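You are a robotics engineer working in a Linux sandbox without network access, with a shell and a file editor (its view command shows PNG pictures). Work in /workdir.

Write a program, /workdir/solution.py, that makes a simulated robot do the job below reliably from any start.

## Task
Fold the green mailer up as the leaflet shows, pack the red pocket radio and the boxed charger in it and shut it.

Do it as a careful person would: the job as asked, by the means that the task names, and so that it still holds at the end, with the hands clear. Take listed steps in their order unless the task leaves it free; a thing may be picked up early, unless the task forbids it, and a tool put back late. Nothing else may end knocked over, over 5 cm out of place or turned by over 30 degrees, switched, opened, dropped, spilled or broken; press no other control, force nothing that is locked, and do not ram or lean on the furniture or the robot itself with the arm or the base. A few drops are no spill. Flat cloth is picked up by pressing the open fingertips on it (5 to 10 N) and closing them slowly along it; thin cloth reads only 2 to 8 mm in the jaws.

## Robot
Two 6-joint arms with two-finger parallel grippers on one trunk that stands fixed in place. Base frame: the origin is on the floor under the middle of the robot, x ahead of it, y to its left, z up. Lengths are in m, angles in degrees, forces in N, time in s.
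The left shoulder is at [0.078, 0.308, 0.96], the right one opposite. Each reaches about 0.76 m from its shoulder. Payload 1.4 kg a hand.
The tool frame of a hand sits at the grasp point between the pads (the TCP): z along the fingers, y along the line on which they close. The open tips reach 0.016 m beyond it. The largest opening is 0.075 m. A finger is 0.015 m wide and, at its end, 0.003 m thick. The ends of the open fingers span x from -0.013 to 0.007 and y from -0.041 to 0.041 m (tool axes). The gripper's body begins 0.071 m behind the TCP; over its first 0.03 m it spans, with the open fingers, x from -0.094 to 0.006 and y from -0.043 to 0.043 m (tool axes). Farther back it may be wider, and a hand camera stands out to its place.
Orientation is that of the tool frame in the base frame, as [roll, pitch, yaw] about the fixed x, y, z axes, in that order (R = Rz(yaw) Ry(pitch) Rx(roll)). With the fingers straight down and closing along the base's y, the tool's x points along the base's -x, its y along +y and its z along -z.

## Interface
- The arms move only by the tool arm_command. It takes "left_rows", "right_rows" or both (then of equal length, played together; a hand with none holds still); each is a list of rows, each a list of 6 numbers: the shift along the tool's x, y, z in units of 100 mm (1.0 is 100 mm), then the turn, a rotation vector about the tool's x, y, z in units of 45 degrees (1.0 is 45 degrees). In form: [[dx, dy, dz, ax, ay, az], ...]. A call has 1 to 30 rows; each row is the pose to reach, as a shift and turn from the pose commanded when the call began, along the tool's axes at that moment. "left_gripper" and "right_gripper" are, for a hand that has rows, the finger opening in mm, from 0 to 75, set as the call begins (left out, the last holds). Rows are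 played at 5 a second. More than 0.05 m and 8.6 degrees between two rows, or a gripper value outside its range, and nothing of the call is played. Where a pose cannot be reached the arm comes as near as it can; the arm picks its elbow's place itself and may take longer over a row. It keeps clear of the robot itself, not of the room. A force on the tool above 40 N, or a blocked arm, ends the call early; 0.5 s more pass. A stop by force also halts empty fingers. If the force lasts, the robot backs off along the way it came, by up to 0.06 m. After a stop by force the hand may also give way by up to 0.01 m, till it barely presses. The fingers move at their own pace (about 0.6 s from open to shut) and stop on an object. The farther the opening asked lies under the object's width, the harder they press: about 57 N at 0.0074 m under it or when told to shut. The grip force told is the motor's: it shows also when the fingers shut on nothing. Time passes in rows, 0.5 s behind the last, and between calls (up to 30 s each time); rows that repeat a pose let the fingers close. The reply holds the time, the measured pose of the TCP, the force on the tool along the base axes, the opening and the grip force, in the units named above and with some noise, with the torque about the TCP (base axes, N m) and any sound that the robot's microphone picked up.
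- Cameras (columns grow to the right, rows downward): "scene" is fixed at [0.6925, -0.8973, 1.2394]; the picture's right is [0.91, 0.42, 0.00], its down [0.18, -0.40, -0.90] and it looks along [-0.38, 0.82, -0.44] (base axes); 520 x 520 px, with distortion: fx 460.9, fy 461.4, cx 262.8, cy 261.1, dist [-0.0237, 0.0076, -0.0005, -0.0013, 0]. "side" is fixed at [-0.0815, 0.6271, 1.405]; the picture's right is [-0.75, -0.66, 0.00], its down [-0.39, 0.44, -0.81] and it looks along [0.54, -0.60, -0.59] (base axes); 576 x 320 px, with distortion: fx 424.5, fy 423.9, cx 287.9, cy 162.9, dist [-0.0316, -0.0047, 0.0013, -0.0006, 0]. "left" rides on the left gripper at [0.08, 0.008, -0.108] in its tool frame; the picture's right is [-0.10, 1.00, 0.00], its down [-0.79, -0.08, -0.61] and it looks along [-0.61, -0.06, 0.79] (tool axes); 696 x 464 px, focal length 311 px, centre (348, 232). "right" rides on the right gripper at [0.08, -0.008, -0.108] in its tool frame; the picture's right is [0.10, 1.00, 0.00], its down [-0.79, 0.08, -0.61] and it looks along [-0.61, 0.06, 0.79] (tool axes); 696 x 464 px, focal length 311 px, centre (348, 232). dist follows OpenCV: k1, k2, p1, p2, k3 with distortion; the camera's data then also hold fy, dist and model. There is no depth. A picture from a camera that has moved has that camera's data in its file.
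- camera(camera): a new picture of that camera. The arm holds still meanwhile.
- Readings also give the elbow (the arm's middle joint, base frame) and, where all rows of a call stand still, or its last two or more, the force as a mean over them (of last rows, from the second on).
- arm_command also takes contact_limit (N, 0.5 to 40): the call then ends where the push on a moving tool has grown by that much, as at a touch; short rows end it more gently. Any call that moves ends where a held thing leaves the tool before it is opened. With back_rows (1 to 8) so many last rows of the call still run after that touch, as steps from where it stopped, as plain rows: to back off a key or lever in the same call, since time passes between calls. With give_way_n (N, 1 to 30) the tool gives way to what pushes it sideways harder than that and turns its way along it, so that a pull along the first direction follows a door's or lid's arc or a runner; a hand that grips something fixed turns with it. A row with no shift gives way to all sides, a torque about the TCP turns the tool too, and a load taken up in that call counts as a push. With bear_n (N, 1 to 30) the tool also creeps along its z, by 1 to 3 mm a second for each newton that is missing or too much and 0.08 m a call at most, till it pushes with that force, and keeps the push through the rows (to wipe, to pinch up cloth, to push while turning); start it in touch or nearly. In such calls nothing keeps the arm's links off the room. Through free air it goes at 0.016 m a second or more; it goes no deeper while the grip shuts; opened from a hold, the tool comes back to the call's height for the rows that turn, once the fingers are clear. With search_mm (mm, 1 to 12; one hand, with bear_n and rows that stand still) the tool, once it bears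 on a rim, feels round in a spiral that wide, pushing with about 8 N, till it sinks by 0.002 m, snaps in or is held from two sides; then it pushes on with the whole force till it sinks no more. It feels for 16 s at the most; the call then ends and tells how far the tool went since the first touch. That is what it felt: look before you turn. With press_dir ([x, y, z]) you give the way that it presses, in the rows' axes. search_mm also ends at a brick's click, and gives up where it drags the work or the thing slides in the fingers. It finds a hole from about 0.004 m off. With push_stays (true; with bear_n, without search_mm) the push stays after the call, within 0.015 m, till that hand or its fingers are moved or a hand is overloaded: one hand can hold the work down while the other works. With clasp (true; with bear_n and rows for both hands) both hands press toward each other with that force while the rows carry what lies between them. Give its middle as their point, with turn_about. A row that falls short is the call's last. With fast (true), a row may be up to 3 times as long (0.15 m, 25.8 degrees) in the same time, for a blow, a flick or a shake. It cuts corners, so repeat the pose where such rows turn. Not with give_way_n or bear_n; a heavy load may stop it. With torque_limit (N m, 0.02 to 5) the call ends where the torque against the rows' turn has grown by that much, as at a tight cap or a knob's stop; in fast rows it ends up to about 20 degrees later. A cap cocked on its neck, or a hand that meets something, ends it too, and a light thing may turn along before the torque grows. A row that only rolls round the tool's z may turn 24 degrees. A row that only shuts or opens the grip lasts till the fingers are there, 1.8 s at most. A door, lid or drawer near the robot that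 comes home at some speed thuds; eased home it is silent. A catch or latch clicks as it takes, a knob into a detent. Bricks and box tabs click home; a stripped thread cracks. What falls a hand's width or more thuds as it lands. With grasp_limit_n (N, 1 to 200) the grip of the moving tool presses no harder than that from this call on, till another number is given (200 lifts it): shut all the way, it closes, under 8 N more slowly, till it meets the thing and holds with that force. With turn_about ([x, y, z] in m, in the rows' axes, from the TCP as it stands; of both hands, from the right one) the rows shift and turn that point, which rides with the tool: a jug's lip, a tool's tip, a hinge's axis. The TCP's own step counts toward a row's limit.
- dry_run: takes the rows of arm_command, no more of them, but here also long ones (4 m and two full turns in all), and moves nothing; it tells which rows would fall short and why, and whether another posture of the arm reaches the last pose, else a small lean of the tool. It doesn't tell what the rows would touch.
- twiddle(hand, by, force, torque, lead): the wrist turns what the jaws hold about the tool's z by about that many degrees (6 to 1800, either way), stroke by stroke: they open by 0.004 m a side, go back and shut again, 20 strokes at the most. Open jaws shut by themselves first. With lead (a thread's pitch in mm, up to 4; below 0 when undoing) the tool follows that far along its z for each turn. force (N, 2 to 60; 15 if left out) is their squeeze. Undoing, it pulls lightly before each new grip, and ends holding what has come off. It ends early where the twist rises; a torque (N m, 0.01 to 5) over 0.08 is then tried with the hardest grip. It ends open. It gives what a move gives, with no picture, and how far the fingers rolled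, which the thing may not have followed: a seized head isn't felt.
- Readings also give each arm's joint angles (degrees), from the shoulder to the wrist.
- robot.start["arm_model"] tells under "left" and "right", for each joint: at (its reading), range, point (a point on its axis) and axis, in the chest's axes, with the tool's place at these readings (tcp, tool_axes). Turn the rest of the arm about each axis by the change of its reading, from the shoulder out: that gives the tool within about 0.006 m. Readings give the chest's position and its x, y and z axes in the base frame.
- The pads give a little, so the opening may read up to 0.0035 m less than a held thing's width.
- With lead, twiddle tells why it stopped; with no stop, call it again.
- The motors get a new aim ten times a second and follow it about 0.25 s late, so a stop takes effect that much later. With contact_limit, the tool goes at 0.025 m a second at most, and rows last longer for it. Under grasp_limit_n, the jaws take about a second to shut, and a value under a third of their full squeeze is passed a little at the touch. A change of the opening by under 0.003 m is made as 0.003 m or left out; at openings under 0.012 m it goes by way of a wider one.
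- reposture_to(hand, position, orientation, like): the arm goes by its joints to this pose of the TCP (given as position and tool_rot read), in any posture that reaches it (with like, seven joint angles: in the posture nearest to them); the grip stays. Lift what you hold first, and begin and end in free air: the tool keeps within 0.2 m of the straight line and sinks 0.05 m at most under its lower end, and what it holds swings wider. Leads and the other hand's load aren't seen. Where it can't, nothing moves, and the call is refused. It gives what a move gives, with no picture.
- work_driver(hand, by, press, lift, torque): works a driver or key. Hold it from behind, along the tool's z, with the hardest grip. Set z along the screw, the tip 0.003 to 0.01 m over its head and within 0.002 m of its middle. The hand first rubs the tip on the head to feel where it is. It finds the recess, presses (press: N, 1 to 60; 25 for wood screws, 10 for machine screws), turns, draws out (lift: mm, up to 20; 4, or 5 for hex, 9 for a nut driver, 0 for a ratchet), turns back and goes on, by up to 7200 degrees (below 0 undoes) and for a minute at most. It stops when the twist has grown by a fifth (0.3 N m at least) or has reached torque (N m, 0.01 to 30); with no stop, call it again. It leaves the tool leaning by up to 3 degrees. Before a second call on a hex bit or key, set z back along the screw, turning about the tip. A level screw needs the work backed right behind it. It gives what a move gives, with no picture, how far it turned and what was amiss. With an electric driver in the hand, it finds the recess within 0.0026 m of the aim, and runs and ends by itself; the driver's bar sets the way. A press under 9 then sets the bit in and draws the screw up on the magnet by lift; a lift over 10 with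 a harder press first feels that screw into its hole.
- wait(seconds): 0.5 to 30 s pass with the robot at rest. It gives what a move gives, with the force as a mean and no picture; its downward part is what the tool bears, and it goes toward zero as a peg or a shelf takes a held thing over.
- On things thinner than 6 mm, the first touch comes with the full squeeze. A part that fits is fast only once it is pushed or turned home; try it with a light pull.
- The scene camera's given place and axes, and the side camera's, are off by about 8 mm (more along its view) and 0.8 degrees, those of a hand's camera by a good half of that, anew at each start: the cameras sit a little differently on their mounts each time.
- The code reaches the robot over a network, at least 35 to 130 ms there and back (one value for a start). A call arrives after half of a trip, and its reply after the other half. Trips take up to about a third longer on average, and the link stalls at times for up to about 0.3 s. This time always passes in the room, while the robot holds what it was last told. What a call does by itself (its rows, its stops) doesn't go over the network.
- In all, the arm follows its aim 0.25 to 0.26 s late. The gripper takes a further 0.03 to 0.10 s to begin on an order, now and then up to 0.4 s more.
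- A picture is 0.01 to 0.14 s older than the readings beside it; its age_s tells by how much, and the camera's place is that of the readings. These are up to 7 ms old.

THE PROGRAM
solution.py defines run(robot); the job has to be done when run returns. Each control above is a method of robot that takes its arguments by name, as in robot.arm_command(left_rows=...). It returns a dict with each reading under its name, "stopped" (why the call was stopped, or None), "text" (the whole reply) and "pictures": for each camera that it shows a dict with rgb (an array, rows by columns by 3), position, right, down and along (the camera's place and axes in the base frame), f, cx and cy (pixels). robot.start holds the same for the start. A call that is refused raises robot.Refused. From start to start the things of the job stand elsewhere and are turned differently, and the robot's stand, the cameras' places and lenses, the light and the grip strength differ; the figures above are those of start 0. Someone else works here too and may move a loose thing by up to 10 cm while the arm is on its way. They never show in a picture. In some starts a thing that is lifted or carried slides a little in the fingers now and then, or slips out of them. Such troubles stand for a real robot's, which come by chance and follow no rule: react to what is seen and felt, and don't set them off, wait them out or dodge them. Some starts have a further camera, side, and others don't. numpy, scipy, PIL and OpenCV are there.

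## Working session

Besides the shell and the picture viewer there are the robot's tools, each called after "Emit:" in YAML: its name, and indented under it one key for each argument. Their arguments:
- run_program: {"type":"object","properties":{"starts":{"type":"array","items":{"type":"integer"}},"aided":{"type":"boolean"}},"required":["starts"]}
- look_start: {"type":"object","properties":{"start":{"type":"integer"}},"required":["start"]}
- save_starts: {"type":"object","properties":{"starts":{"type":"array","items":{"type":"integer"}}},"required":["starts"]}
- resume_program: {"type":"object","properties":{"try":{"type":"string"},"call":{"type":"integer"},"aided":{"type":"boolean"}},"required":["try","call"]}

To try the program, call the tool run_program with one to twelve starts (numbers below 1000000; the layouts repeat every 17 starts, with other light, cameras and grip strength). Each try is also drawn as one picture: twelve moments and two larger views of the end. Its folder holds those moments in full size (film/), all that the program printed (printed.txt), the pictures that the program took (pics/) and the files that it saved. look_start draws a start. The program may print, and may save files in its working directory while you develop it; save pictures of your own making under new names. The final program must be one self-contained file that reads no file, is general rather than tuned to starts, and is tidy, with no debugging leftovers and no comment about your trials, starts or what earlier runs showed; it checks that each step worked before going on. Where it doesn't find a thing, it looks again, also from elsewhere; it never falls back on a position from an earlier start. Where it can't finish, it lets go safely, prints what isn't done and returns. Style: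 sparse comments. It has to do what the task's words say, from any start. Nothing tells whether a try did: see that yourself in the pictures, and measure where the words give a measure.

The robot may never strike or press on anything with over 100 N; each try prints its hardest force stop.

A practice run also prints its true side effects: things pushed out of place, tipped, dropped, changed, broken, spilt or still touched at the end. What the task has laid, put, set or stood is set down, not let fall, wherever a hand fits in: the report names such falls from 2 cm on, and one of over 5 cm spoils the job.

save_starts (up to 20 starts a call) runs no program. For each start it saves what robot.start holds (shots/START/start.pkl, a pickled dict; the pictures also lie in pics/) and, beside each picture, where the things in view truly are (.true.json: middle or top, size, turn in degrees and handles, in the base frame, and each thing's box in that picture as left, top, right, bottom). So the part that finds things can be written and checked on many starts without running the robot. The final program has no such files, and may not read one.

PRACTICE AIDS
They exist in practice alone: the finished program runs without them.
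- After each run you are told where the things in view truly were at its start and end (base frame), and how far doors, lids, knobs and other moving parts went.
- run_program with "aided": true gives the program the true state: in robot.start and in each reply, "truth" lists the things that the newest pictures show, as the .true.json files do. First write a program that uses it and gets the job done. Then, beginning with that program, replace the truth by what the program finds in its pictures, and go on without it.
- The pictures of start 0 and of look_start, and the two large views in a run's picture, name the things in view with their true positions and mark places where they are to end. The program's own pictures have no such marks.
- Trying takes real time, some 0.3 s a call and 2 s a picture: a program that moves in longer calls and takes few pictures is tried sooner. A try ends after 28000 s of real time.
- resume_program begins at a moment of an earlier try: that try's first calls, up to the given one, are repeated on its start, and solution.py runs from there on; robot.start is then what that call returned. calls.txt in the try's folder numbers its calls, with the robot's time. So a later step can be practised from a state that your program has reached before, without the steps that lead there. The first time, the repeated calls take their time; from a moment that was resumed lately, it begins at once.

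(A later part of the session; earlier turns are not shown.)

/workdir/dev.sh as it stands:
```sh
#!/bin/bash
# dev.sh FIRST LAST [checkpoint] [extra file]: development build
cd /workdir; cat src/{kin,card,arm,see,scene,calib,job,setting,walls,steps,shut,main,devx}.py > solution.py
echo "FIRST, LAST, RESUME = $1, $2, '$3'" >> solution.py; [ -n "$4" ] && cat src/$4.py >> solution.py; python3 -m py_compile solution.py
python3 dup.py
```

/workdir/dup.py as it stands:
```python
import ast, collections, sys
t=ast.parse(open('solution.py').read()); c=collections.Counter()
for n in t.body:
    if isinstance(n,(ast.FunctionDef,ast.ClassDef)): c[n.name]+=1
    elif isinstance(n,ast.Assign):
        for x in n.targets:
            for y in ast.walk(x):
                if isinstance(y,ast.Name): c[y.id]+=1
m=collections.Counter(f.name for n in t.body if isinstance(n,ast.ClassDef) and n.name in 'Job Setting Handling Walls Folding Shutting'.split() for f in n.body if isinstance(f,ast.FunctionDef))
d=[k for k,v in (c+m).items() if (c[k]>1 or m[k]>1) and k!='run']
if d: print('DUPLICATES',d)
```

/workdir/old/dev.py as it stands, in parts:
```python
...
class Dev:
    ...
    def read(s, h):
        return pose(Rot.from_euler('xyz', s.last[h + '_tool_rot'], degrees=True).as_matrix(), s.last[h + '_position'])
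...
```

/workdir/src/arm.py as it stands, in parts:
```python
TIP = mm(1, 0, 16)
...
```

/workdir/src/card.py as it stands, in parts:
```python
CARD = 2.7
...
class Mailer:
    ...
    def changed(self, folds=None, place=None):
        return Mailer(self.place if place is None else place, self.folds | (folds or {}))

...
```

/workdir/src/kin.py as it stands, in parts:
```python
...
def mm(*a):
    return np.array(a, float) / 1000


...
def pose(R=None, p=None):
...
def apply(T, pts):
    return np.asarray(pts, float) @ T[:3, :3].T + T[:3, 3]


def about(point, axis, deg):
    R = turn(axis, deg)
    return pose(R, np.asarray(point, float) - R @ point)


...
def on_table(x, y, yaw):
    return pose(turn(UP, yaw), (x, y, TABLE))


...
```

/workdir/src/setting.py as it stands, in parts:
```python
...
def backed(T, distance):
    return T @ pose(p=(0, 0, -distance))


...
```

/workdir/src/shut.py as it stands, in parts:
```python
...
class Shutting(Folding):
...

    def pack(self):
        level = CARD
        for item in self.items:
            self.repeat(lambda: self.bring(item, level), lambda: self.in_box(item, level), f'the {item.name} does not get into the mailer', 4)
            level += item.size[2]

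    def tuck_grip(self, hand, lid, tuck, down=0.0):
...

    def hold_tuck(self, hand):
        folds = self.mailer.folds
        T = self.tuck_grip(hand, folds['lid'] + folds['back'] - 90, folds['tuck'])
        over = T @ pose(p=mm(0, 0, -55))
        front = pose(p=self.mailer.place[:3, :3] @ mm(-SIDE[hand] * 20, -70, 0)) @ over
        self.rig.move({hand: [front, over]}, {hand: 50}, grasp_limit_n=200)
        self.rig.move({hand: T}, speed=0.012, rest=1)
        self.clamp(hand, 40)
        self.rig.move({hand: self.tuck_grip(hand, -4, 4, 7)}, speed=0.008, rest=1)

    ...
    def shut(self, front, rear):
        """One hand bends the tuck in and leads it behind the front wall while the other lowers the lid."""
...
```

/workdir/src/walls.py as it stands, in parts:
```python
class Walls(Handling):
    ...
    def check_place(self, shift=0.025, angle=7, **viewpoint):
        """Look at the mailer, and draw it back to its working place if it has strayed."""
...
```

```bash
cd /workdir && cat src/arm.py src/card.py && cat t28.py
```

```text
TIP = mm(1, 0, 16)
STIFFNESS = np.radians(vec(78, 78, 78, 15, 15, 15))
FLEX = vec(0.03, 0.04, 0.05, 0.35, 0.45, 0.1)
FRICTION_LAG = vec(0.1, 0.3, 0.3, 0.2, 0.2, 0.2)


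class Trouble(Exception):
    """The job can't go on."""


class Mishap(Trouble):
    """A step went wrong and may be tried again."""


def weight_torques(hand, q):
    T, lines = forward(hand, q)
    p = [point for point, _ in lines]
    masses = [(0.8, (p[1] + p[2]) / 2, 1), (0.4, p[2], 1), (0.6, (p[2] + p[3]) / 2, 2), (0.4, p[3], 2),
              (0.4, p[4], 3), (0.9, apply(T, mm(-40, 0, -90)), 5)]
    out = np.zeros(6)
    for j, (point, axis) in enumerate(lines):
        lever = sum(m * (c - point) for m, c, last in masses if last >= j)
        out[j] = 9.8 * (lever[0] * axis[1] - lever[1] * axis[0])
    return out


def camera_pose(picture):
    u, _, vt = np.linalg.svd(np.c_[picture['right'], picture['down'], picture['along']])
    return pose(u @ vt, picture['position'])


def tool_pose(reply, hand):
    return pose(Rot.from_euler('xyz', reply[hand + '_tool_rot'], degrees=True).as_matrix(), reply[hand + '_position'])


class Arm:
    """Translates between the poses that the motors read and the true ones."""

    def __init__(self, hand, start):
        self.hand = hand
        self.offsets, self.flex, self.base = np.zeros(6), FLEX.copy(), np.eye(4)
        self.drift = np.zeros(6)
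        self.sent = self.wanted = self.read = tool_pose(start, hand)
        self.stated_mount = inv(self.read) @ camera_pose(start['pictures'][hand])
        self.mount = self.stated_mount
        self.opening, self.unsettled = 75.0, False

    def true(self, read=None):
        q = inverse(self.hand, self.read if read is None else read)
        load = STIFFNESS * (q - inverse(self.hand, self.wanted)) if read is None else 0.0
        return self.base @ forward(self.hand, q + self.offsets + self.flex * (weight_torques(self.hand, q) + load))[0]

    def lag(self):
        """The most that a joint reads off its aim, in degrees."""
        return np.abs(inverse(self.hand, self.read) - inverse(self.hand, self.wanted)).max()

    def aim(self):
        return self.true(self.wanted)

    def reading_for(self, T):
        q = inverse(self.hand, inv(self.base) @ T)
        if q is None:
            raise Trouble(f'the {self.hand} hand cannot reach so far')
        q = q - self.offsets
        return forward(self.hand, q - self.flex * weight_torques(self.hand, q))[0]

    def slack(self, T):
        try:
            return margin(self.hand, self.reading_for(T))
        except Trouble:
            return -50.0

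    def pushing(self, T, force, point=TIP):
        """The aim that makes the soft arm exert a force with the tool at T."""
        q = inverse(self.hand, inv(self.base) @ T)
        if q is None:
            raise Trouble(f'the {self.hand} hand cannot reach so far')
        tool, lines = forward(self.hand, q)
        torques = np.array([np.cross(axis, apply(tool, point) - c) @ force for c, axis in lines])
        return self.base @ forward(self.hand, q + torques * (1 / STIFFNESS + FLEX))[0]

    def ahead_of_friction(self, before, after):
        """The command that brings the readings to a pose in spite of the joints' friction."""
        q0, q1 = inverse(self.hand, before), inverse(self.hand, after)
        if q0 is None or q1 is None:
            raise Trouble(f'the {self.hand} hand cannot reach so far')
        self.drift = np.clip(self.drift + 2.0 * (q1 - q0), -FRICTION_LAG, FRICTION_LAG)
        return forward(self.hand, np.clip(q1 + self.drift, *(JOINT_RANGE + (0.5, -0.5)).T))[0]


class Rig:
    def __init__(self, robot):
        self.robot, self.reply = robot, robot.start
        self.clicks, self.lost_at, self.mending = 0, None, False
        self.arms = {hand: Arm(hand, robot.start) for hand in HANDS}

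    def take(self, reply):
        self.reply = reply
        self.clicks += 'heard: click' in reply['text']
        for hand, arm in self.arms.items():
            arm.read = tool_pose(reply, hand)

    def settle(self, hand):
        """Make the pose that the controller holds a known one."""
        arm = self.arms[hand]
        angles = Rot.from_matrix(arm.read[:3, :3]).as_euler('xyz', degrees=True)
        arm.sent = arm.wanted = arm.read
        arm.drift = np.zeros(6)
        try:
            self.take(self.robot.reposture_to(hand=hand, position=arm.read[:3, 3].tolist(), orientation=angles.tolist(),
                                              like=list(self.reply[hand + '_joint angles'])))
            arm.unsettled = False
        except self.robot.Refused:
            arm.unsettled = True

    def move(self, paths, grips=None, speed=0.03, spin=6.5, rest=0, **options):
        """Lead the hands through lists of true poses, in step."""
        grips = grips or {}
        paths = {hand: [path] if isinstance(path, np.ndarray) else list(path) for hand, path in paths.items()}
        count = max([len(path) for path in paths.values()], default=1)
        legs = {}
        for hand in sorted({*paths, *grips}):
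            arm = self.arms[hand]
            stops = [arm.wanted] + [arm.reading_for(T) for T in paths.get(hand, [])]
            legs[hand] = stops + stops[-1:] * (count + 1 - len(stops))
        rows = {hand: [] for hand in legs}
        for i in range(count):
            size = np.max([gap(stops[i], stops[i + 1]) for stops in legs.values()], 0)
            n = max(1, int(np.ceil(max(size[0] / speed, size[1] / spin) - 1e-6)))
            for hand, stops in legs.items():
                rows[hand] += [blend(stops[i], stops[i + 1], (k + 1) / n) for k in range(n)]
        for hand in rows:
            rows[hand] += rows[hand][-1:] * rest
        for i in range(0, len(next(iter(rows.values()))), 30):
            stopped = self.play({hand: r[i:i + 30] for hand, r in rows.items()}, grips, options)
            if stopped and 'left the tool' not in stopped:
                raise Mishap(stopped)
            if stopped:
                self.lost_at = {hand: arm.true() for hand, arm in self.arms.items()}
                row = re.search(r'row (\d+)', stopped)
                done = i + (int(row[1]) - 1 if row else 29)
                left = {hand: [self.arms[hand].true(T) for T in r[done:] or r[-1:]] for hand, r in rows.items()}
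                return self.move(left, grips, speed + 0.001, spin + 0.1, **options)

    def play(self, rows, grips, options):
        """Send one call; gives the reason if it was stopped."""
        call, sent = {}, {}
        for hand, poses in rows.items():
            arm = self.arms[hand]
            commands = [arm.ahead_of_friction(a, b) for a, b in zip([arm.wanted] + poses, poses)]
            steps = [inv(arm.sent) @ T for T in commands]
            call[hand + '_rows'] = [[*(10 * T[:3, 3]), *(np.degrees(rotvec(T)) / 45)] for T in steps]
            sent[hand] = commands[-1]
            if hand in grips:
                call[hand + '_gripper'] = arm.opening = float(grips[hand])
        self.take(self.robot.arm_command(**call, **options))
        stopped = self.reply['stopped']
        for hand, T in sent.items():
            self.arms[hand].sent, self.arms[hand].wanted = T, rows[hand][-1]
        trace(self, rows)  #D
        short = [hand for hand in rows if f'{hand} hand out of reach' in self.reply['text']]
        astray = HANDS if stopped else [hand for hand in rows if short or self.arms[hand].unsettled]
        self.mend(astray, [hand for hand in astray if hand not in (rows if stopped else short)])
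        return stopped

    def mend(self, astray, resuming):
        """Settle hands whose commanded pose is in doubt, and take some of them back to their aims."""
        aims = {hand: self.arms[hand].aim() for hand in resuming}
        for hand in astray:
            self.settle(hand)
        if aims and not self.mending:
            try:
                self.mending = True
                self.move(aims, speed=0.02, spin=4, rest=1)
            finally:
                self.mending = False

    def width(self, hand):
        return 1000 * self.reply[hand + '_grip_width']

    def look(self, camera):
        picture = self.robot.camera(camera=camera)['pictures'][camera]
        view = View(picture, camera)
        if camera in self.arms:
            view.tool = view.pose @ inv(self.arms[camera].stated_mount)
            self.locate(view)
        return view

    def locate(self, view):
        arm = self.arms[view.camera]
        view.pose = arm.true(view.tool) @ arm.mount


CARD = 2.7


def mirrored(half):
    return half + [(-x, y) for x, y in half[::-1]]


def panel_table():
    """The flat blank in mm (x right, y toward the lid): parent, point and axis of the crease, outline.

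    The base and the back wall each rise from the table about the crease that they share.
    """
    panels = {
        'base': (None, (0, 51.4), (-1, 0), mirrored([(93.2, -51.4), (93.2, 51.4)])),
        'front': ('base', (0, -51.4), (-1, 0), mirrored([(5, -100), (9, -104), (10.5, -109.4), (90, -109.4), (90, -51.4)])),
        'back': (None, (0, 51.4), (1, 0), mirrored([(90, 51.4), (90, 109.3)])),
        'lid': ('back', (0, 109.3), (1, 0), mirrored([(82, 109.3), (82, 201.5), (83, 209.3)])),
        'tuck': ('lid', (0, 209.3), (1, 0), mirrored([(78, 209.3), (78, 238), (76, 249), (70, 256.5), (62, 260.3)]))}
    ear = [(90, 54.3), (133, 54.3), (137.3, 58.5), (137.3, 91.5), (112, 106), (90, 107)]
    wing = [(82, 111.5), (90, 113), (100, 117), (108, 123), (118, 134.5), (131.5, 152), (131.5, 185), (82, 201.5)]
    for side, s in (('right', 1), ('left', -1)):
        for name, parent, crease, outline in (
                ('front ear', 'front', 90, [(x, -y) for x, y in ear]), ('back ear', 'back', 90, ear),
                ('outer', 'base', 93.2, [(93.2, -52.5), (151.3, -52.5), (151.3, 52.5), (93.2, 52.5)]),
                ('top', side + ' outer', 151.3, [(151.3, -48.7), (158.1, -48.7), (158.1, 48.7), (151.3, 48.7)]),
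                ('inner', side + ' top', 158.1, [(158.1, -48.5), (214, -45.8), (214, 45.8), (158.1, 48.5)]),
                ('wing', 'lid', 82, wing)):
            panels[f'{side} {name}'] = (parent, (s * crease, 0), (0, -s), [(s * x, y) for x, y in outline])
    return panels


PANELS = panel_table()


def outline_of(name):
    """Anticlockwise corners in metres."""
    pts = np.array(PANELS[name][3], float) / 1000
    return pts if cv2.contourArea(pts.astype(np.float32), True) > 0 else pts[::-1]


def rim_of(name):
    """Points along a panel's edges, with their outward normals."""
    pts, normals, corners = [], [], outline_of(name)
    for a, b in zip(corners, np.roll(corners, -1, 0)):
        length = np.linalg.norm(b - a)
        if length > 0.008:
            t = (b - a) / length
            for s in np.linspace(0.003, length - 0.003, max(2, int(length / 0.004))):
                pts.append([*(a + s * t), 0])
                normals.append([t[1], -t[0], 0])
    return np.reshape(pts, (-1, 3)), np.reshape(normals, (-1, 3))


CORNERS = {name: np.c_[outline_of(name), np.zeros(len(PANELS[name][3]))] for name in PANELS}
RIMS = {name: rim_of(name) for name in PANELS}


class Mailer:
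    """Where the mailer lies and how far each crease is folded."""

    def __init__(self, place, folds=None):
        self.place = place
        self.folds = dict.fromkeys(PANELS, 0.0) | (folds or {})

    def changed(self, folds=None, place=None):
        return Mailer(self.place if place is None else place, self.folds | (folds or {}))

    def frames(self):
        """For each panel, the pose that takes its flat middle plane to where it is."""
        out, level = {}, self.place @ pose(p=mm(0, 0, CARD / 2))
        for name, (parent, point, axis, _) in PANELS.items():
            T = out.get(parent, level)
            out[name] = T @ about(mm(*point, 0), (*axis, 0), self.folds[name]) if self.folds[name] else T
        return out

    def varied(self, x, creases):
        """Turned by x[0] degrees, shifted by x[1:3] mm, and the creases folded further by the rest."""
        return self.changed({name: self.folds[name] + d for name, d in zip(creases, x[3:])}, self.place @ nudge((0, 0, x[0], x[1], x[2], 0)))

    def corners(self):
        return [apply(T, CORNERS[name]) for name, T in self.frames().items()]

    def rim(self):
        return np.vstack([apply(T, RIMS[name][0][::3]) for name, T in self.frames().items()])
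exec(open('/workdir/lib.py').read())
job,n=unp('runs/073_start30/ck_8.pkl')
job.mailer=job.mailer.changed({'back':90,'lid':0,'tuck':0}, np.eye(4)); fr=job.mailer.changed({'tuck':30,'lid':-5}).frames()['tuck']
print(np.abs(fr[:3,:3]@turn((1,0,0),-90)-turn((1,0,0),25)).max())
for c,y,yaw in ((.34,-.03,-90),(.36,-.03,-90),(.38,-.03,-90),(.395,-.03,-90),(.41,-.03,-90),(.38,-.045,-90),(.38,-.01,-90),(.38,0,-90),(.38,-.03,-96),(.38,-.03,-84)):
  job.mailer=job.mailer.changed(place=on_table(c,y,yaw)); o=[]
  for h in HANDS:
    for tuck in (-22,0):
      try:
        T=job.tuck_grip(h,-2,tuck); over=T@pose(p=mm(0,0,-55)); front = pose(p=job.mailer.place[:3, :3] @ mm(-SIDE[h] * 20, -70, 0)) @ over
        o.append([round(job.arms[h].slack(x)) for x in (front,over,T,job.tuck_grip(h,-4,4,7))])
      except Trouble: o.append(None)
  print(c,y,yaw,o, inverse('left',job.arms['left'].reading_for(job.tuck_grip('left',0,0)@pose(p=mm(0,0,-55)))))
```

```bash
cd /workdir && cat src/steps.py && python3 t28.py
```

```text
def sideways(hand, tilt, lean):
    """Tool axes for a side wall: closing across it, tilted in toward the box and leaning away from the lid."""
    return sided(hand, 180, tilt, 270) @ turn((0, 1, 0), -lean)


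class Folding(Walls):
    def ear(self, hand, wall):
        s, name = -SIDE[hand], f'{hand} {wall} ear'
        if wall == 'back':
            start = 155 if hand == 'right' or self.stand.clearance(apply(self.mailer.place, mm(-260, 150, 60))) > 0.03 else 140
            way, holds = 1, [(start, 50, start + 92), (start, 50, start + 92), (min(start, 140), 48, 230), (125, 45, 215)]
        else:
            way, holds = -1, [(165, 52, 258), (165, 52, 258), (165, 52, 258), (163, 51, 256)]

        def step(angle, force):
            *hold, y = [np.interp(angle, (0, 35, 90, 140), column) for column in (*zip(*holds), (60, 64, 70, 64))]
            point, normal = self.spot(name, {name: angle}, s * 127, way * y)
            return sided(hand, *hold), np.maximum(point - 6 * normal, (-np.inf, -np.inf, 8)), force * normal

        aside = pose(p=self.mailer.place[:3, :3] @ mm(s * 55, -15 * way, 45))
        first = self.leaning(hand, *step(-45, 0))
        self.rig.move({hand: [raised(aside @ first, 0.04), aside @ first, raised(first, 0.014), raised(first, 0.005), first]}, {hand: 0})
        self.sweep(hand, [step(*a) for a in ((0, 2), (20, 3), (40, 2.5), (65, 2), (90, 2), (115, 2), (140, 2))])
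        self.rig.move({hand: self.leaning(hand, *step(160, 1.5))}, speed=0.008, rest=1)
        self.mailer = self.mailer.changed({name: 85})
        back = [self.leaning(hand, *step(angle, 0)) for angle in (140, 115, 90, 60)]
        self.rig.move({hand: back + [aside @ back[-1]]}, speed=0.02)

    def press_up(self, hand, wall):
        """Stand a wall up again that has been leant back."""
        s = -SIDE[hand]
        arc = Arc(s * 82, 51.4, 90) if wall == 'back' else Arc(s * 65, -51.4, -90)
        R = sided(hand, 182, 60, 272) if wall == 'back' else sided(hand, 135, 34, 325)
        aside = pose(p=self.mailer.place[:3, :3] @ mm(s * 90, 0, 20))
        first = self.leaning(hand, *arc.push(R, 42, 42))
        self.rig.move({hand: [aside @ first, first]}, {hand: 0})
        self.rig.move({hand: [self.leaning(hand, *arc.push(R, a, 38, f)) for a, f in ((70, 1), (92, 4))]}, speed=0.008, rest=2)
        self.rig.move({hand: [first, aside @ first]}, speed=0.02)

    def side(self, hand):
        s, outward = -SIDE[hand], 90 + 90 * SIDE[hand]
        self.pin_base(other(hand))
        if self.spot(f'{hand} inner', {}, s * 214, 0)[0][2] < 14:
            self.lift_edge(hand, Arc(s * 154.5, -22, outward), 59.5, sideways(hand, 7, 5),
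                           ((0, 10, 0), (8, 10, 1.3), (16, 10, 1.5), (24, 9, 1.5), (34, 7.5, 1), (48, 6, 0)))
        self.crease_top(hand)
        self.stand_by(other(hand))

    def side_bent(self, hand):
        self.check_place(doubts={f'{hand} outer': 12, f'{hand} top': 20, f'{hand} inner': 5})
        outer, top = (self.mailer.folds[f'{hand} {part}'] for part in ('outer', 'top'))
        if outer > 18 and outer + top > 62:
            return True
        self.retire(*HANDS)
        return False

    def crease_top(self, hand):
        """Clamp the inner wall and the strip beside it, and fold the outer wall's top crease over the fingertips."""
        s = -SIDE[hand]
        arc = Arc(s * 93.2, -30, 90 + 90 * SIDE[hand])
        R = sideways(hand, 57, 15)
        lower = pad(40, -np.sign(R[2, 1]))
        self.rig.move({hand: [self.at(R, s * 232, -30, z, lower) for z in (40, 4)]}, {hand: 40})
        self.rig.move({hand: [self.at(R, s * x, -30, z, lower) for x, z in ((185, 4), (160, 12))]}, speed=0.012)
        self.sweep(hand, [(R, arc.point(a, 59) - 1.5 * arc.up(a), 2 * arc.up(a)) for a in (22, 30)], lower)
        for opening in (24, 10):
            self.rig.move({hand: self.leaning(hand, R, arc.point(30, 59) - 1.5 * arc.up(30), 2 * arc.up(30), pad(opening, np.sign(lower[1])))},
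                          {hand: opening}, speed=0.004)
        self.sweep(hand, [(R, arc.point(31, 59), 1.5 * arc.up(31))] * 2)
        self.clamp(hand, 40)

        def held(outer, wall, force):
            R = sideways(hand, 90 - wall, 15)
            return self.leaning(hand, R, arc.point(outer, 58) + 2.5 * arc.out((outer + wall) / 2 + 45), force * arc.up(outer))

        self.stand_by(other(hand))
        self.rig.move({hand: [held(*p) for p in ((28, 50, -1), (22, 70, -2.5), (13, 96, -3), (5, 121, -3.5))]}, speed=0.008, spin=5, rest=2)
        self.rig.move({hand: [held(8, 100, -1), held(12, 75, 0)]}, speed=0.008, spin=5)
        self.pin_base(other(hand))
        self.rig.move({hand: [held(*p) for p in ((25, 80, 2.5), (45, 90, 3.5), (62, 102, 4.5))]}, speed=0.008, spin=5, rest=2)
        self.rig.move({hand: [held(50, 97, 1), held(38, 90, 0)]}, speed=0.008, spin=5)
        self.mailer = self.mailer.changed({f'{hand} outer': 30, f'{hand} top': 53})
        self.rig.move({}, {hand: 30}, rest=2)
        self.rig.move({hand: held(38, 90, 0) @ pose(p=mm(0, 0, -80))})

    def hold_walls(self, hand):
        """Draw the front and back walls upright by the two ears on this hand's side, and keep them so."""
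        toward = np.clip(86 - yaw_of(self.mailer.place), 172, 183)
        s, edge, R = -SIDE[hand], mm(-28, 0, -8), sided(hand, toward, 46, toward)
        self.rig.move({hand: [self.at(R, s * 125, -12, 120, edge)]}, {hand: 50})
        self.rig.move({hand: [self.at(R, s * 98, -3, 68, edge)]}, {hand: 73})
        point = vec(s * 98, -1, 57)
        point = point + self.sweep(hand, [(R, point + 6 * UP, np.zeros(3))] * 2, edge)
        for opening, force in ((73, 4), (73, 9), (73, 13), (63, 13), (52, 13)):
            self.rig.move({hand: self.leaning(hand, R, point, -force * UP, edge)}, {hand: opening}, speed=0.01, rest=2)
            twist = rotvec((inv(self.mailer.place) @ self.arms[hand].true())[:3, :3] @ R.T)[0]
            R = turn((1, 0, 0), np.degrees(twist)) @ R

    def roll(self, hand):
        """With one finger behind the outer wall, roll the inner wall over the ears with the other and pinch it home."""
        s, lead, clicks = -SIDE[hand], np.zeros(3), self.rig.clicks

        def jaws(tilt, lean, opening, x, z, push=0.0, down=0.0):
            R = sideways(hand, tilt, lean)
            point, tip = vec(s * (x + max(0, -tilt) * (58 - z) / 57), -12, z), pad(opening, np.sign(s * R[0, 1]))
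            return point, tip, self.leaning(hand, R, point + lead, vec(-s * push, 0, -down), tip)

        def go(steps, opening, force, rest=2):
            self.rig.move({hand: [jaws(*step)[2] for step in steps]}, {hand: opening}, speed=0.008, spin=3, rest=rest, grasp_limit_n=force)

        self.rig.move({hand: [jaws(30, 10, 48, 235, 90)[2], jaws(55, 10, 48, 222, 24)[2]]}, {hand: 48})
        for step in ((55, 12, 48, 165, 24, 1), (54, 14, 48, 134, 26, 2), (43, 18, 48, 110, 30, 3, 1), (28, 22, 48, 94.5, 26, 3, 3.5),
                     (19, 24, 40, 94.5, 23, 2, 3.5), (8, 26, 33, 94.5, 19, 1, 3)):
            go([step], step[2], 30)
            point, tip, _ = jaws(*step)
            lead = np.clip(lead + 0.6 * (point - self.tip_at(hand, tip)), -6, 6)
        for opening in (30, 17, 30, 17):
            go([(-8 if opening > 20 else -2, 26, opening, 94.5, 18, 0, 1.5)], opening, 30)
            closing = [(tilt, 26, width, 94.5, 19) for tilt, width in ((-8, 22), (-5, 18), (-2, 13), (1, 9.5)) if width < opening]
            for force in (15, 22, 32):
                go(closing, 0, force, 5)
                closing = closing[-1:]
                if self.rig.width(hand) < 12:
                    go([(-2, 26, 9.5, 94.5, 12, 0, 4)], 0, force, 5)
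                    go([(0, 26, 9, 94.5, 12)], 9, force, 6)
                    break
            tab(self, hand, f'opened {opening} pinched {force}')  #D
            if self.rig.clicks > clicks:
                break
        self.mailer = self.mailer.changed({f'{hand} {part}': 90 for part in ('outer', 'top', 'inner', 'front ear', 'back ear')})
        self.rig.move({hand: self.at(sideways(hand, 0, 26), s * 90, -12, 14)}, {hand: 36}, rest=1, grasp_limit_n=200)
        self.rig.move({hand: [self.at(sideways(hand, 0, lean), s * 90, -14, z) for lean, z in ((26, 20), (16, 82))]}, speed=0.02)

    def seat(self, hand):
        """Lay the side of the shut fingers on the rolled wall's top and press."""
        s, R = -SIDE[hand], sideways(hand, 68, 10)
        flank = mm(-8, -9 * np.sign(R[2, 1]), -4)
        self.rig.move({hand: [self.at(sideways(hand, 30, 10), s * 110, -14, 100), self.at(R, s * 88, -12, 75, flank)]}, {hand: 0}, grasp_limit_n=200)
        self.rig.move({hand: [self.leaning(hand, R, vec(s * 88, -12, 60), -f * UP, flank) for f in (1, 14)]}, speed=0.012, spin=4, rest=1)
        rub = [self.leaning(hand, R, vec(s * 88, -12, 60), vec(f, 0, -17), flank) for f in (0, 4, -4, 4, -4, 4, -4, 0)]
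        self.rig.move({hand: rub}, speed=0.012, spin=4, rest=3)

    def pin_base(self, hand):
        self.pin(hand, sided(other(hand), 52, 27, 280), -SIDE[hand] * 33, -12, 20, above=80)

    def stand_by(self, hand):
        self.unpin(hand, max(0.01, 0.08 - self.tip_at(hand)[2] / 1000))
        self.rig.move({hand: self.at(sided(other(hand), 40, 33, 280), -SIDE[hand] * 70, -20, 90)})

    def retire(self, *hands):
        self.rig.move({hand: self.at(sided(hand, 130, 20, 310), -SIDE[hand] * 290, -60, 150) for hand in hands})

    def fold_ears(self):
        for hand in HANDS:
            names = [f'{hand} {wall} ear' for wall in ('back', 'front')]

            def fold():
                self.retire(*HANDS)
                self.pin_base(other(hand))
                for name in names:
                    if self.mailer.folds[name] < 55:
                        self.ear(hand, name.split()[1])
                if hand == 'right':
                    self.press_up(hand, 'front')
                    self.press_up(hand, 'back')
                self.stand_by(other(hand))

            def folded():
                self.check_place(doubts=dict.fromkeys(names, 40) | {'front': 8, 'back': 8})
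                return all(self.mailer.folds[name] >= 55 for name in names)

            self.repeat(fold, folded, f'the {hand} ears do not stay folded in')
            self.mailer = self.mailer.changed(dict.fromkeys(names, 85))

    def lock(self, hand):
        if hand == 'left':
            self.hold_walls('right')
            self.roll('left')
            self.unpin('right', 0.05)
            self.rig.move({'right': self.at(slanted(174, 40, 174), 130, -30, 120)})
            self.seat('left')
        else:
            self.seat('left')
            self.roll('right')
            self.seat('right')
            self.stand_by('right')
        self.stand_by('left')

    def locked(self, hand, clicks):
        """A tab that has clicked home holds its wall up."""
        parts = [f'{hand} {part}' for part in ('outer', 'top', 'inner')]
        self.check_place(doubts=dict.fromkeys(parts, 3 if self.rig.clicks > clicks else 20) | {'front': 5, 'back': 5})
        return self.rig.clicks > clicks and self.mailer.folds[parts[0]] > 80

    def lock_side(self, hand):
        self.retire(*HANDS)
        self.repeat(lambda: self.side(hand), lambda: self.side_bent(hand), f'the {hand} side wall does not bend')
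        stage(self, f'{hand}_bent')  #D
        clicks = self.rig.clicks
        self.repeat(lambda: self.lock(hand), lambda: self.locked(hand, clicks), f'the {hand} side wall does not lock')
1.1102230246251565e-16
0.34 -0.03 -90 [[24, 14, 25, 24], [24, 15, 26, 24], [21, 14, 25, 24], [21, 14, 26, 24]] [ 41.65  34.8   57.36  72.78  75.37 -48.02]
0.36 -0.03 -90 [[22, 9, 21, 21], [22, 10, 22, 21], [20, 11, 22, 22], [20, 11, 23, 22]] [ 40.    40.03  48.71  76.65  75.   -49.7 ]
0.38 -0.03 -90 [[20, 2, 17, 16], [20, 4, 18, 16], [18, 7, 19, 18], [18, 8, 19, 18]] [ 38.45  46.83  36.79  82.21  74.68 -51.27]
0.395 -0.03 -90 [[18, -50, 8, 11], [18, -50, 12, 11], [16, 3, 16, 15], [16, 4, 16, 15]] [ 37.36  56.92  17.59  91.63  74.45 -52.39]Traceback (most recent call last):
  File "/workdir/t28.py", line 13, in <module>
    print(c,y,yaw,o, inverse('left',job.arms['left'].reading_for(job.tuck_grip('left',0,0)@pose(p=mm(0,0,-55)))))
                                    ~~~~~~~~~~~~~~~~~~~~~~~~~~~~^^^^^^^^^^^^^^^^^^^^^^^^^^^^^^^^^^^^^^^^^^^^^^^
  File "<string>", line 65, in reading_for
Trouble: the left hand cannot reach so far
```

```bash
cd /workdir && python3 - <<'E'
import re
p='src/shut.py'; s=open(p).read()
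s=s.replace("""    def pack(self):
        level = CARD
""","""    def pack(self):
        self.mailer = self.mailer.changed({'front': 90, 'back': 90})
        self.second = on_table(max(0.36, self.table.near + 0.045), -0.03, -90)
        self.check_place(0.012, 4)
        level = CARD
""")
s=s.replace("""    def hold_tuck(self, hand):""","""    def over_tuck(self, T):
        T = backed(T, 0.055)
        return about(apply(T, TIP), self.mailer.place[:3, 0], 12) @ T

    def hold_tuck(self, hand):""")
s=s.replace("""        over = T @ pose(p=mm(0, 0, -55))
""","""        over = self.over_tuck(T)
""")
open(p,'w').write(s)
E
cat reh2.py; sed -n 1,200p src/devx.py | grep -n "def " ; grep -n "def about" -A6 src/kin.py
```

```text
# offline rehearsal of the whole program with a fake robot, on stored layouts
from reh import *
from lib import unp
import lib
cv2.setNumThreads(1)
def log(job,text,loud=False):
    if text.split()[0].isupper(): print('   ',text)
import reh
reh.report=reh.report_item=reh.stage=reh.tab=lambda *a,**k: None; reh.log=log
def build(s):
    f=f'tmp/lay{s}.pkl'
    if not os.path.exists(f):
        j=unp(f'runs/065_start{s}/ck_seen.pkl')[0]; V=j.views+j.cal.views; tb=lib.Table(V,j.mailer); st=lib.find_stand(V,j.mailer)
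        pickle.dump((tb.__dict__,st.place,j.mailer.place,[(j.truth[n]['centre'][:2],j.truth[n]['yaw']) for n in ('red pocket radio','boxed charger')]),open(f,'wb'))
    tb,st,P,its=pickle.load(open(f,'rb'))
    job=fresh(); job.mailer=Mailer(P); job.table=Table.__new__(Table); job.table.__dict__=tb; job.stand.place=st
    for it,(c,y) in zip(job.items,its): it.place=on_table(*c,y)
    return job
Item.find=lambda s,*a: True
reh.best_match=lambda *a: (0.9,None)
Shutting.holds=lambda s,h,i: True
reh.leaflet_gap=lambda P: 1000*JOB.stand.clearance(P).min() if 'JOB' in globals() else 99
if __name__=='__main__':
  for s in map(int,sys.argv[2:]):
    JOB=job=build(s); job.choose_places(); t0=time.time()
    print('START',s,'A',job.first[:2,3]*1000,'W',job.turning[1].round(2),'stand',job.stand.place[:2,3]*1000)
    pk=job.pick_up
    def pick(it):
        r=pk(it); print('  pick',it.name,r,it.place[:2,3]*1000,round(yaw_of(it.place))); return r
    job.pick_up=pick; dr=job.drag
    def drag(tr,*a):
        print('  drag',{h[0]:(apply(p[0],TIP)[:2]*1000).round().tolist()+(apply(p[-1],TIP)[:2]*1000).round().tolist() for h,p in tr.items()},round(yaw_of(job.mailer.place))); dr(tr,*a)
    job.drag=drag
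    try:
        job.clear_table(); print('  parked',[(it.place[:2,3]*1000,round(yaw_of(it.place))) for it in job.items],round(time.time()-t0))
        job.place_blank(); job.travel(PARKED,75); print('  placed',round(time.time()-t0),job.rig.robot.n)
        if sys.argv[1]=='all':
            R=job.roll
            def roll(h): R(h); job.rig.clicks+=1
            job.roll=roll
            for name,do in stages(job)[3:]: print(' ',name,job.rig.robot.n); do()
    except Trouble as e: print('TROUBLE',e)
5:def pickles():
10:    def __init__(s, robot):
12:    def note(s, r):
15:    def __getattr__(s, name):
18:        def call(**kw):
30:def show(rig, tag=''):
37:def peek(rig, tag='', cam='scene'):
41:def save(job, name):
45:def load(robot, path):
52:def cloud(w):
63:def _cyl(c, a, r, t0, t1):
68:def body(h, T, w):
78:def card_gap(m, pts):
86:def leaflet_gap(P, foot=None):
93:    def __init__(s, job):
95:    def reply(s):
100:    def arm_command(s, **kw):
102:        def low(k, v, lim):
131:    def wait(s, **kw): s.n += 1; return s.reply()
132:def offline(job):
135:def tips(job, tag='', hand=None, tip=None):
140:def polar(job, hand, arc):
144:def truth_name(c):
147:def log(job, text, loud=False):
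150:def seen(job, m, creases, sighting, views):
157:def report(job, views=None):
162:def report_item(job, item):
165:def tab(job, hand, tag=''):
170:def trace(rig, rows):
180:def stage(job, name):
182:def run(robot):
51:def about(point, axis, deg):
52-    R = turn(axis, deg)
53-    return pose(R, np.asarray(point, float) - R @ point)
54-
55-
56-def nudge(x):
57-    """Pose of a rotation vector in degrees and a shift in millimetres."""
```

```bash
cd /workdir && ./dev.sh 7 9 072_start30/ck_7.pkl && sed -n 140,194p src/devx.py
```

```text
def polar(job, hand, arc):
    p = job.tip_at(hand) - arc.origin; u = p @ arc.out(0)
    tips(job, f'r{np.hypot(u, p[2]):.0f} a{np.degrees(np.arctan2(p[2], u)):.0f}', hand)
LONG = {'front': 'front wall', 'back': 'back wall', 'tuck': 'tuck flap'}
def truth_name(c):
    return LONG.get(c) or c.replace('outer', 'outer wall').replace('inner', 'inner wall').replace('top', 'wall top').replace('wing', 'lid wing')
LOG = []
def log(job, text, loud=False):
    n = getattr(job.rig.robot, 'n', 0); open('log.txt', 'a').write(f'#{n} {text}\n')
    if loud or text.split()[0].isupper() and not text.startswith('SEEN'): print(f'#{n}', text)
def seen(job, m, creases, sighting, views):
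    tr = getattr(job.rig.robot, 'truth', {}); t = tr.get('green mailer'); now = {x['name'].replace('green mailer ', '') for x in job.rig.robot.both}
    err = t and (1000 * (m.place[:2, 3] - t['centre'][:2])).round().tolist() + [round(wrap(yaw_of(m.place) - t['yaw']))]
    d = 1000 * (m.place[:2, 3] - job.mailer.place[:2, 3])
    log(job, f'SEEN {(m.place[:2, 3] * 1000).round()} {yaw_of(m.place):.0f} moved {d.round()} {wrap(yaw_of(m.place) - yaw_of(job.mailer.place)):.0f} mis {sighting.mismatch(job.mailer):.3f}>{sighting.mismatch(m):.3f} err {err} ' +
        ' '.join(f"{''.join(w[0] for w in c.split())}={m.folds[c]:.0f}/{tr[truth_name(c)]['now'] if truth_name(c) in now else -99:.0f}" for c in creases if creases[c] > 3 or not t))
    pickle.dump(([(v.camera, v.pose) for v in views], job.mailer, m, creases, job.stand, {c: tr.get(truth_name(c), {}).get('now') for c in PANELS}), open(f'seen_{job.rig.robot.n}.pkl', 'wb'))
def report(job, views=None):
    t = job.rig.robot.truth.get('green mailer'); m = job.mailer; c = job.calibration
    job.off = t and m.place[:2, 3] - t['centre'][:2]
    log(job, f'cal {(m.place[:2, 3] * 1000).round()} {yaw_of(m.place):.0f} err {t and (1000 * job.off, round(wrap(yaw_of(m.place) - t["yaw"]), 1))} rms {np.sqrt(np.mean(c.fit.fun[40:] ** 2)):.2f} n {len(c.sights)}')
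    if views: log(job, f'table {np.round([job.table.near, job.table.far, job.table.right, job.table.left], 2).tolist()} stand {job.stand.place[:2, 3].round(3).tolist()} {yaw_of(job.stand.place):.0f} A {job.first[:2, 3].round(3).tolist()} W {job.turning[1]:.2f}')
def report_item(job, item):
    t = job.rig.robot.truth.get({'radio': 'red pocket radio', 'charger': 'boxed charger'}[item.name]); P = item.place
    log(job, f'{item.name} {(P[:2, 3] * 1000).round()} {yaw_of(P):.0f} {item.scores} err {t and ((1000 * (P[:2, 3] - job.off - t["centre"][:2])).round(), round(wrap(yaw_of(P) - t["yaw"])), t["centre"][2], t.get("tilt"))}')
def tab(job, hand, tag=''):
    t = job.rig.robot.truth
    if not t: return log(job, f'{tag} w{job.rig.width(hand):.1f} clicks {job.rig.clicks}')
    job.rig.look(hand); a = [t[truth_name(f'{hand} {p}')]['now'] for p in ('outer', 'top', 'inner')]; c = np.radians(np.cumsum(a)); L = vec(58.1, 6.8, 58.9)
    log(job, f'{tag} {a} tab X{93.2 + L @ np.cos(c):.2f} z{1.35 + L @ np.sin(c):.2f} w{job.rig.width(hand):.1f} clicks {job.rig.clicks} f{t["front wall"]["now"]} b{t["back wall"]["now"]} {job.tip_at(hand)}')
def trace(rig, rows):
    if 'DRY' in globals(): return
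    o = []
    for h in rows:
        a = rig.arms[h]; q, w = inverse(h, a.read), inverse(h, a.wanted); r = rig.reply
        o.append(f"{h[0]} n{len(rows[h])} tip{(1000 * apply(a.true(), TIP)).round().astype(int).tolist()} dq{None if q is None or w is None else (q - w).round(1).tolist()} F{np.round(r.get(h + '_mean force', r[h + '_force'])).astype(int).tolist()} w{1000 * r[h + '_grip_width']:.0f}")
    f = sys._getframe(3); names = []
    while f and len(names) < 3: names.append(f.f_code.co_name); f = f.f_back
    open('trace.txt', 'a').write(f"#{rig.robot.n} {'<'.join(names)} {' | '.join(o)}\n")
    open('texts.txt', 'a').write(f"#{rig.robot.n} {rig.reply['text'][:400]!r}\n")
def stage(job, name):
    if 'DRY' not in globals(): save(job, name)
def run(robot):
    import traceback
    if RESUME: job = load(robot, RESUME)
    else: job = globals()['JOB'] = Shutting(Spy(robot))
    t0 = time.time()
    try:
        for k, (name, do) in list(enumerate(stages(job)))[FIRST:LAST + 1]:
            log(job, f'--- {name} t{time.time() - t0:.0f}'); do(); job.calibration.views = []; save(job, str(k + 1))
        print('DONE', job.rig.robot.n, round(time.time() - t0))
    except (Trouble, robot.Refused) as e:
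        log(job, f'TROUBLE in {name}: {e}')
    except Exception:
        log(job, 'CRASH ' + traceback.format_exc()[-600:])
```

Emit:
resume_program:
  try: "072_start30"
  call: 391
  aided: true

```text
start 30: the program ran to its end; ended at 991 s after 132 calls; force stops 0; side effects: none; picture: runs/075_start30/film.png
truly, at the start (base frame, m): green mailer middle [0.395, -0.043, 0.741], turned 150.0 degrees; red pocket radio middle [0.375, -0.462, 0.749], turned -123.0 degrees; green mailer inside top [0.393, -0.046, 0.743], turned 150.0 degrees; boxed charger middle [0.438, 0.331, 0.748], turned -108.0 degrees; green mailer right front ear middle [0.338, 0.082, 0.741], turned to -0.0 degrees (shut 90.0, open 0.0); green mailer right wall top middle [0.261, 0.035, 0.741], turned to -0.0 degrees (shut 90.0, open 0.0); green mailer right inner wall middle [0.234, 0.051, 0.741], turned to -0.0 degrees (shut 90.0, open 0.0); green mailer right outer wall middle [0.289, 0.019, 0.741], turned to -0.0 degrees (shut 90.0, open 0.0); green mailer front wall middle [0.436, 0.026, 0.741], turned to 0.0 degrees (shut 90.0, open 0.0); green mailer lid middle [0.314, -0.181, 0.741], turned to -0.0 degrees (shut 90.0, open 0.0); green mailer right lid wing middle [0.225, -0.129, 0.741], turned to 0.0 degrees (shut 90.0, open 0.0); green mailer back wall middle [0.354, -0.113, 0.741], turned to -0.0 degrees (shut 90.0, open 0.0); green mailer tuck flap middle [0.276, -0.245, 0.741], turned to -0.0 degrees (shut 90.0, open 0.0); green mailer right back ear middle [0.258, -0.054, 0.741], turned to 0.0 degrees (shut 90.0, open 0.0); green mailer left lid wing middle [0.403, -0.233, 0.741], turned to 0.0 degrees (shut 90.0, open 0.0); green mailer left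 back ear middle [0.452, -0.168, 0.741], turned to 0.0 degrees (shut 90.0, open 0.0)
truly, at the end (base frame, m): green mailer middle [0.373, -0.034, 0.742], turned -93.0 degrees; red pocket radio middle [0.382, -0.022, 0.752], turned -95.0 degrees; boxed charger middle [0.378, -0.046, 0.77], turned -93.0 degrees; green mailer right wall top middle [0.369, -0.124, 0.799], turned to 94.8 degrees (shut 90.0, open 0.0); green mailer left wall top middle [0.377, 0.056, 0.799], turned to 94.9 degrees (shut 90.0, open 0.0); green mailer right lid wing middle [0.371, -0.115, 0.776], turned to 91.5 degrees (shut 90.0, open 0.0); green mailer right outer wall middle [0.369, -0.127, 0.771], turned to 89.5 degrees (shut 90.0, open 0.0); green mailer left lid wing middle [0.378, 0.047, 0.776], turned to 93.6 degrees (shut 90.0, open 0.0); green mailer left outer wall middle [0.378, 0.06, 0.771], turned to 89.5 degrees (shut 90.0, open 0.0); green mailer right inner wall middle [0.369, -0.12, 0.771], turned to 84.4 degrees (shut 90.0, open 0.0); green mailer left inner wall middle [0.377, 0.053, 0.771], turned to 84.4 degrees (shut 90.0, open 0.0); green mailer lid middle [0.374, -0.034, 0.797], turned to 91.5 degrees (shut 90.0, open 0.0); green mailer front wall middle [0.321, -0.031, 0.77], turned to 89.3 degrees (shut 90.0, open 0.0); green mailer tuck flap middle [0.324, -0.031, 0.769], turned to 88.0 degrees (shut 90.0, open 0.0); green mailer back wall middle [0.424, -0.036, 0.771], turned to 91.2 degrees (shut 90.0, open 0.0); leaflet middle [0.624, 0.35, 0.873], turned -90.0 degrees
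truly, parts that move: green mailer right front ear turns from 90 (shut) to 0 (open) degrees: -0 at the start, -0 to 89.4 on the way, 89.4 at the end; green mailer right wall top turns from 90 (shut) to 0 (open) degrees: -0 at the start, -0 to 95 on the way, 94.8 at the end; green mailer right inner wall turns from 90 (shut) to 0 (open) degrees: -0 at the start, -0 to 84.4 on the way, 84.4 at the end; green mailer right outer wall turns from 90 (shut) to 0 (open) degrees: -0 at the start, -0 to 89.5 on the way, 89.5 at the end; green mailer front wall turns from 90 (shut) to 0 (open) degrees: 0 at the start, 0 to 89.5 on the way, 89.3 at the end; green mailer lid turns from 90 (shut) to 0 (open) degrees: -0 at the start, -1.5 to 91.5 on the way, 91.5 at the end; green mailer right lid wing turns from 90 (shut) to 0 (open) degrees: 0 at the start, -1.4 to 170.3 on the way, 91.5 at the end; green mailer back wall turns from 90 (shut) to 0 (open) degrees: -0 at the start, -0 to 91.3 on the way, 91.2 at the end
#523 AGAIN the lid does not shut
#523 TROUBLE in shutting the lid: the lid does not shut
```

```bash
cd /workdir && cat runs/075_start30/log.txt | cut -c1-200
```

```text
#391 --- packing t0
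#394 SEEN [397. -21.] -94 moved [0. 0.] 0 mis 0.017>0.008 err [0.0, 2.0, 1] 
#403 SEEN [362. -30.] -91 moved [-0. -1.] -1 mis 0.010>0.009 err [2.0, 1.0, 0] 
#406 radio [ 379. -460.] -120 [0.62, 0.62] err (array([4., 1.]), 3, 0.749, 0)
#421 radio in box 0.66
#424 SEEN [363. -30.] -91 moved [1. 0.] -0 mis 0.065>0.065 err [1.0, 1.0, 1] 
#427 charger [439. 367.] 10 [0.62, 0.62] err (array([-2.,  0.]), 0, 0.748, 0)
#442 charger in box 0.52
#445 SEEN [363. -29.] -91 moved [0. 1.] 0 mis 0.081>0.080 err [1.0, 2.0, 1] 
#445 ck 8 call 445
#445 --- the wings and the tuck t94
#448 SEEN [363. -30.] -91 moved [-0. -1.] -0 mis 0.085>0.081 err [1.0, 1.0, 1] l=3/-1 t=-27/-23
#471 SEEN [366. -31.] -91 moved [ 3. -1.] -0 mis 0.104>0.091 err [1.0, -0.0, 1] l=5/1 t=-18/-11 lw=94/94
#496 SEEN [371. -30.] -91 moved [5. 1.] 0 mis 0.198>0.108 err [0.0, 3.0, 1] l=0/1 t=37/37 rw=95/92
#496 ck 9 call 496
#496 --- shutting the lid t258
#523 SEEN [374. -32.] -92 moved [ 3. -2.] -1 mis 0.027>0.013 err [1.0, 2.0, 1] l=84/92 t=90/88
#523 AGAIN the lid does not shut
#523 TROUBLE in shutting the lid: the lid does not shut
```

View /workdir/runs/075_start30/film.png

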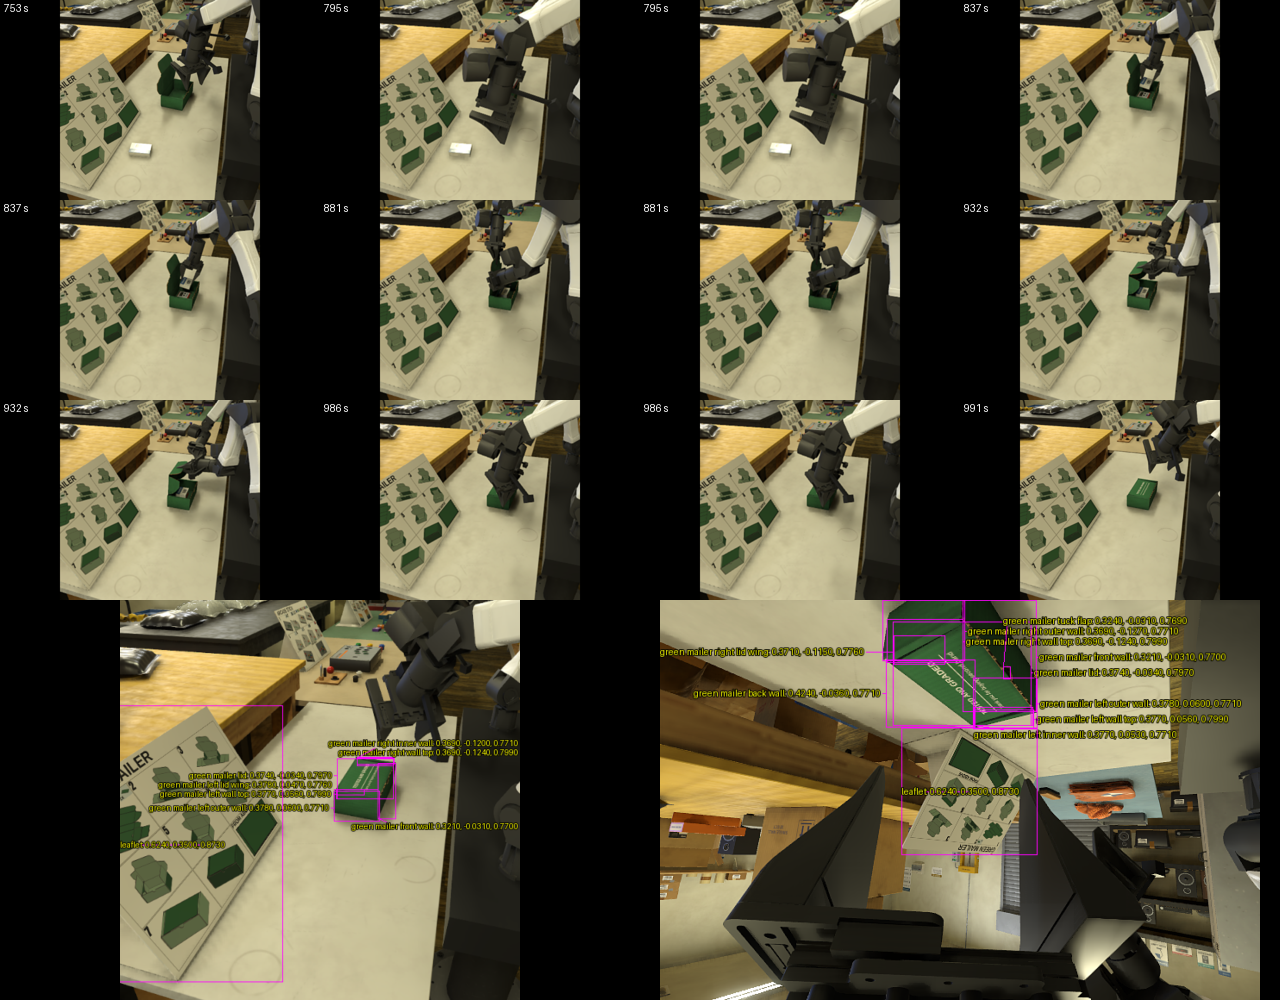

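```bash
cd /workdir && tail -26 runs/075_start30/trace.txt | sed 's/dq\[[^]]*\]//g' | cut -c1-150
```

```text
#494 travel<<lambda><attempt l n14 tip[286, 118, 964]  F[1, 0, 0] w75 | r n14 tip[270, -171, 962]  F[1, 0, 0] w75
#497 retire<step<attempt l n6 tip[319, 263, 889]  F[-1, 0, -1] w75 | r n6 tip[306, -320, 888]  F[-3, 2, -2] w75
#498 shut<step<attempt l n21 tip[404, -25, 941]  F[1, 0, 1] w0
#499 sweep<shut<step l n5 tip[399, -25, 935]  F[0, 0, 1] w0
#500 sweep<shut<step l n4 tip[392, -26, 923]  F[-1, 1, 4] w0
#501 sweep<shut<step l n4 tip[387, -25, 906]  F[-2, 1, 4] w0
#502 sweep<shut<step l n4 tip[380, -27, 901]  F[-1, 3, 4] w0
#503 sweep<shut<step l n2 tip[385, -25, 900]  F[-1, 0, 5] w0
#504 sweep<shut<step l n2 tip[384, -26, 895]  F[-1, 0, 4] w0
#505 sweep<shut<step l n2 tip[386, -26, 890]  F[-1, 1, 5] w0
#506 shut<step<attempt r n14 tip[440, -42, 854]  F[5, 0, 0] w0
#507 shut<step<attempt l n4 tip[377, -26, 886]  F[0, 1, 3] w0 | r n4 tip[420, -43, 851]  F[-2, 0, 0] w0
#508 shut<step<attempt l n4 tip[363, -25, 876]  F[-1, 0, 3] w0 | r n4 tip[411, -42, 849]  F[3, -1, 2] w0
#509 shut<step<attempt l n4 tip[347, -24, 856]  F[-2, 2, 2] w0 | r n4 tip[400, -43, 840]  F[6, 0, 4] w0
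#510 shut<step<attempt l n3 tip[333, -23, 837]  F[-2, 1, 1] w0 | r n3 tip[395, -42, 832]  F[1, -1, 4] w0
#511 shut<step<attempt l n2 tip[330, -28, 831]  F[-4, 2, 1] w0 | r n2 tip[393, -42, 829]  F[1, -1, 6] w0
#512 shut<step<attempt l n2 tip[326, -24, 818]  F[-2, 0, 1] w0 | r n2 tip[391, -42, 825]  F[4, -1, 4] w0
#513 shut<step<attempt l n2 tip[326, -25, 810]  F[-2, 1, 2] w0 | r n2 tip[389, -42, 821]  F[2, 0, 5] w0
#514 shut<step<attempt l n3 tip[323, -27, 809]  F[-3, 0, 0] w0 | r n3 tip[387, -42, 817]  F[2, 0, 5] w0
#515 shut<step<attempt l n2 tip[322, -27, 810]  F[-2, 0, -1] w0 | r n2 tip[387, -43, 811]  F[1, 0, 5] w0
#516 shut<step<attempt l n10 tip[303, 82, 848]  F[0, -1, 0] w0
#517 unpin<shut<step r n5 tip[386, -43, 850]  F[2, 0, -1] w0
#518 retire<shut<step l n14 tip[318, 261, 889]  F[-2, 0, -1] w0
#519 shut<step<attempt r n23 tip[336, -31, 800]  F[0, -1, 10] w0
#520 unpin<shut<step r n7 tip[336, -29, 880]  F[0, -1, -2] w0
#521 travel<<lambda><attempt l n8 tip[289, 116, 963]  F[-1, 0, -1] w75 | r n8 tip[278, -167, 963]  F[0, 1, 1] w75
```

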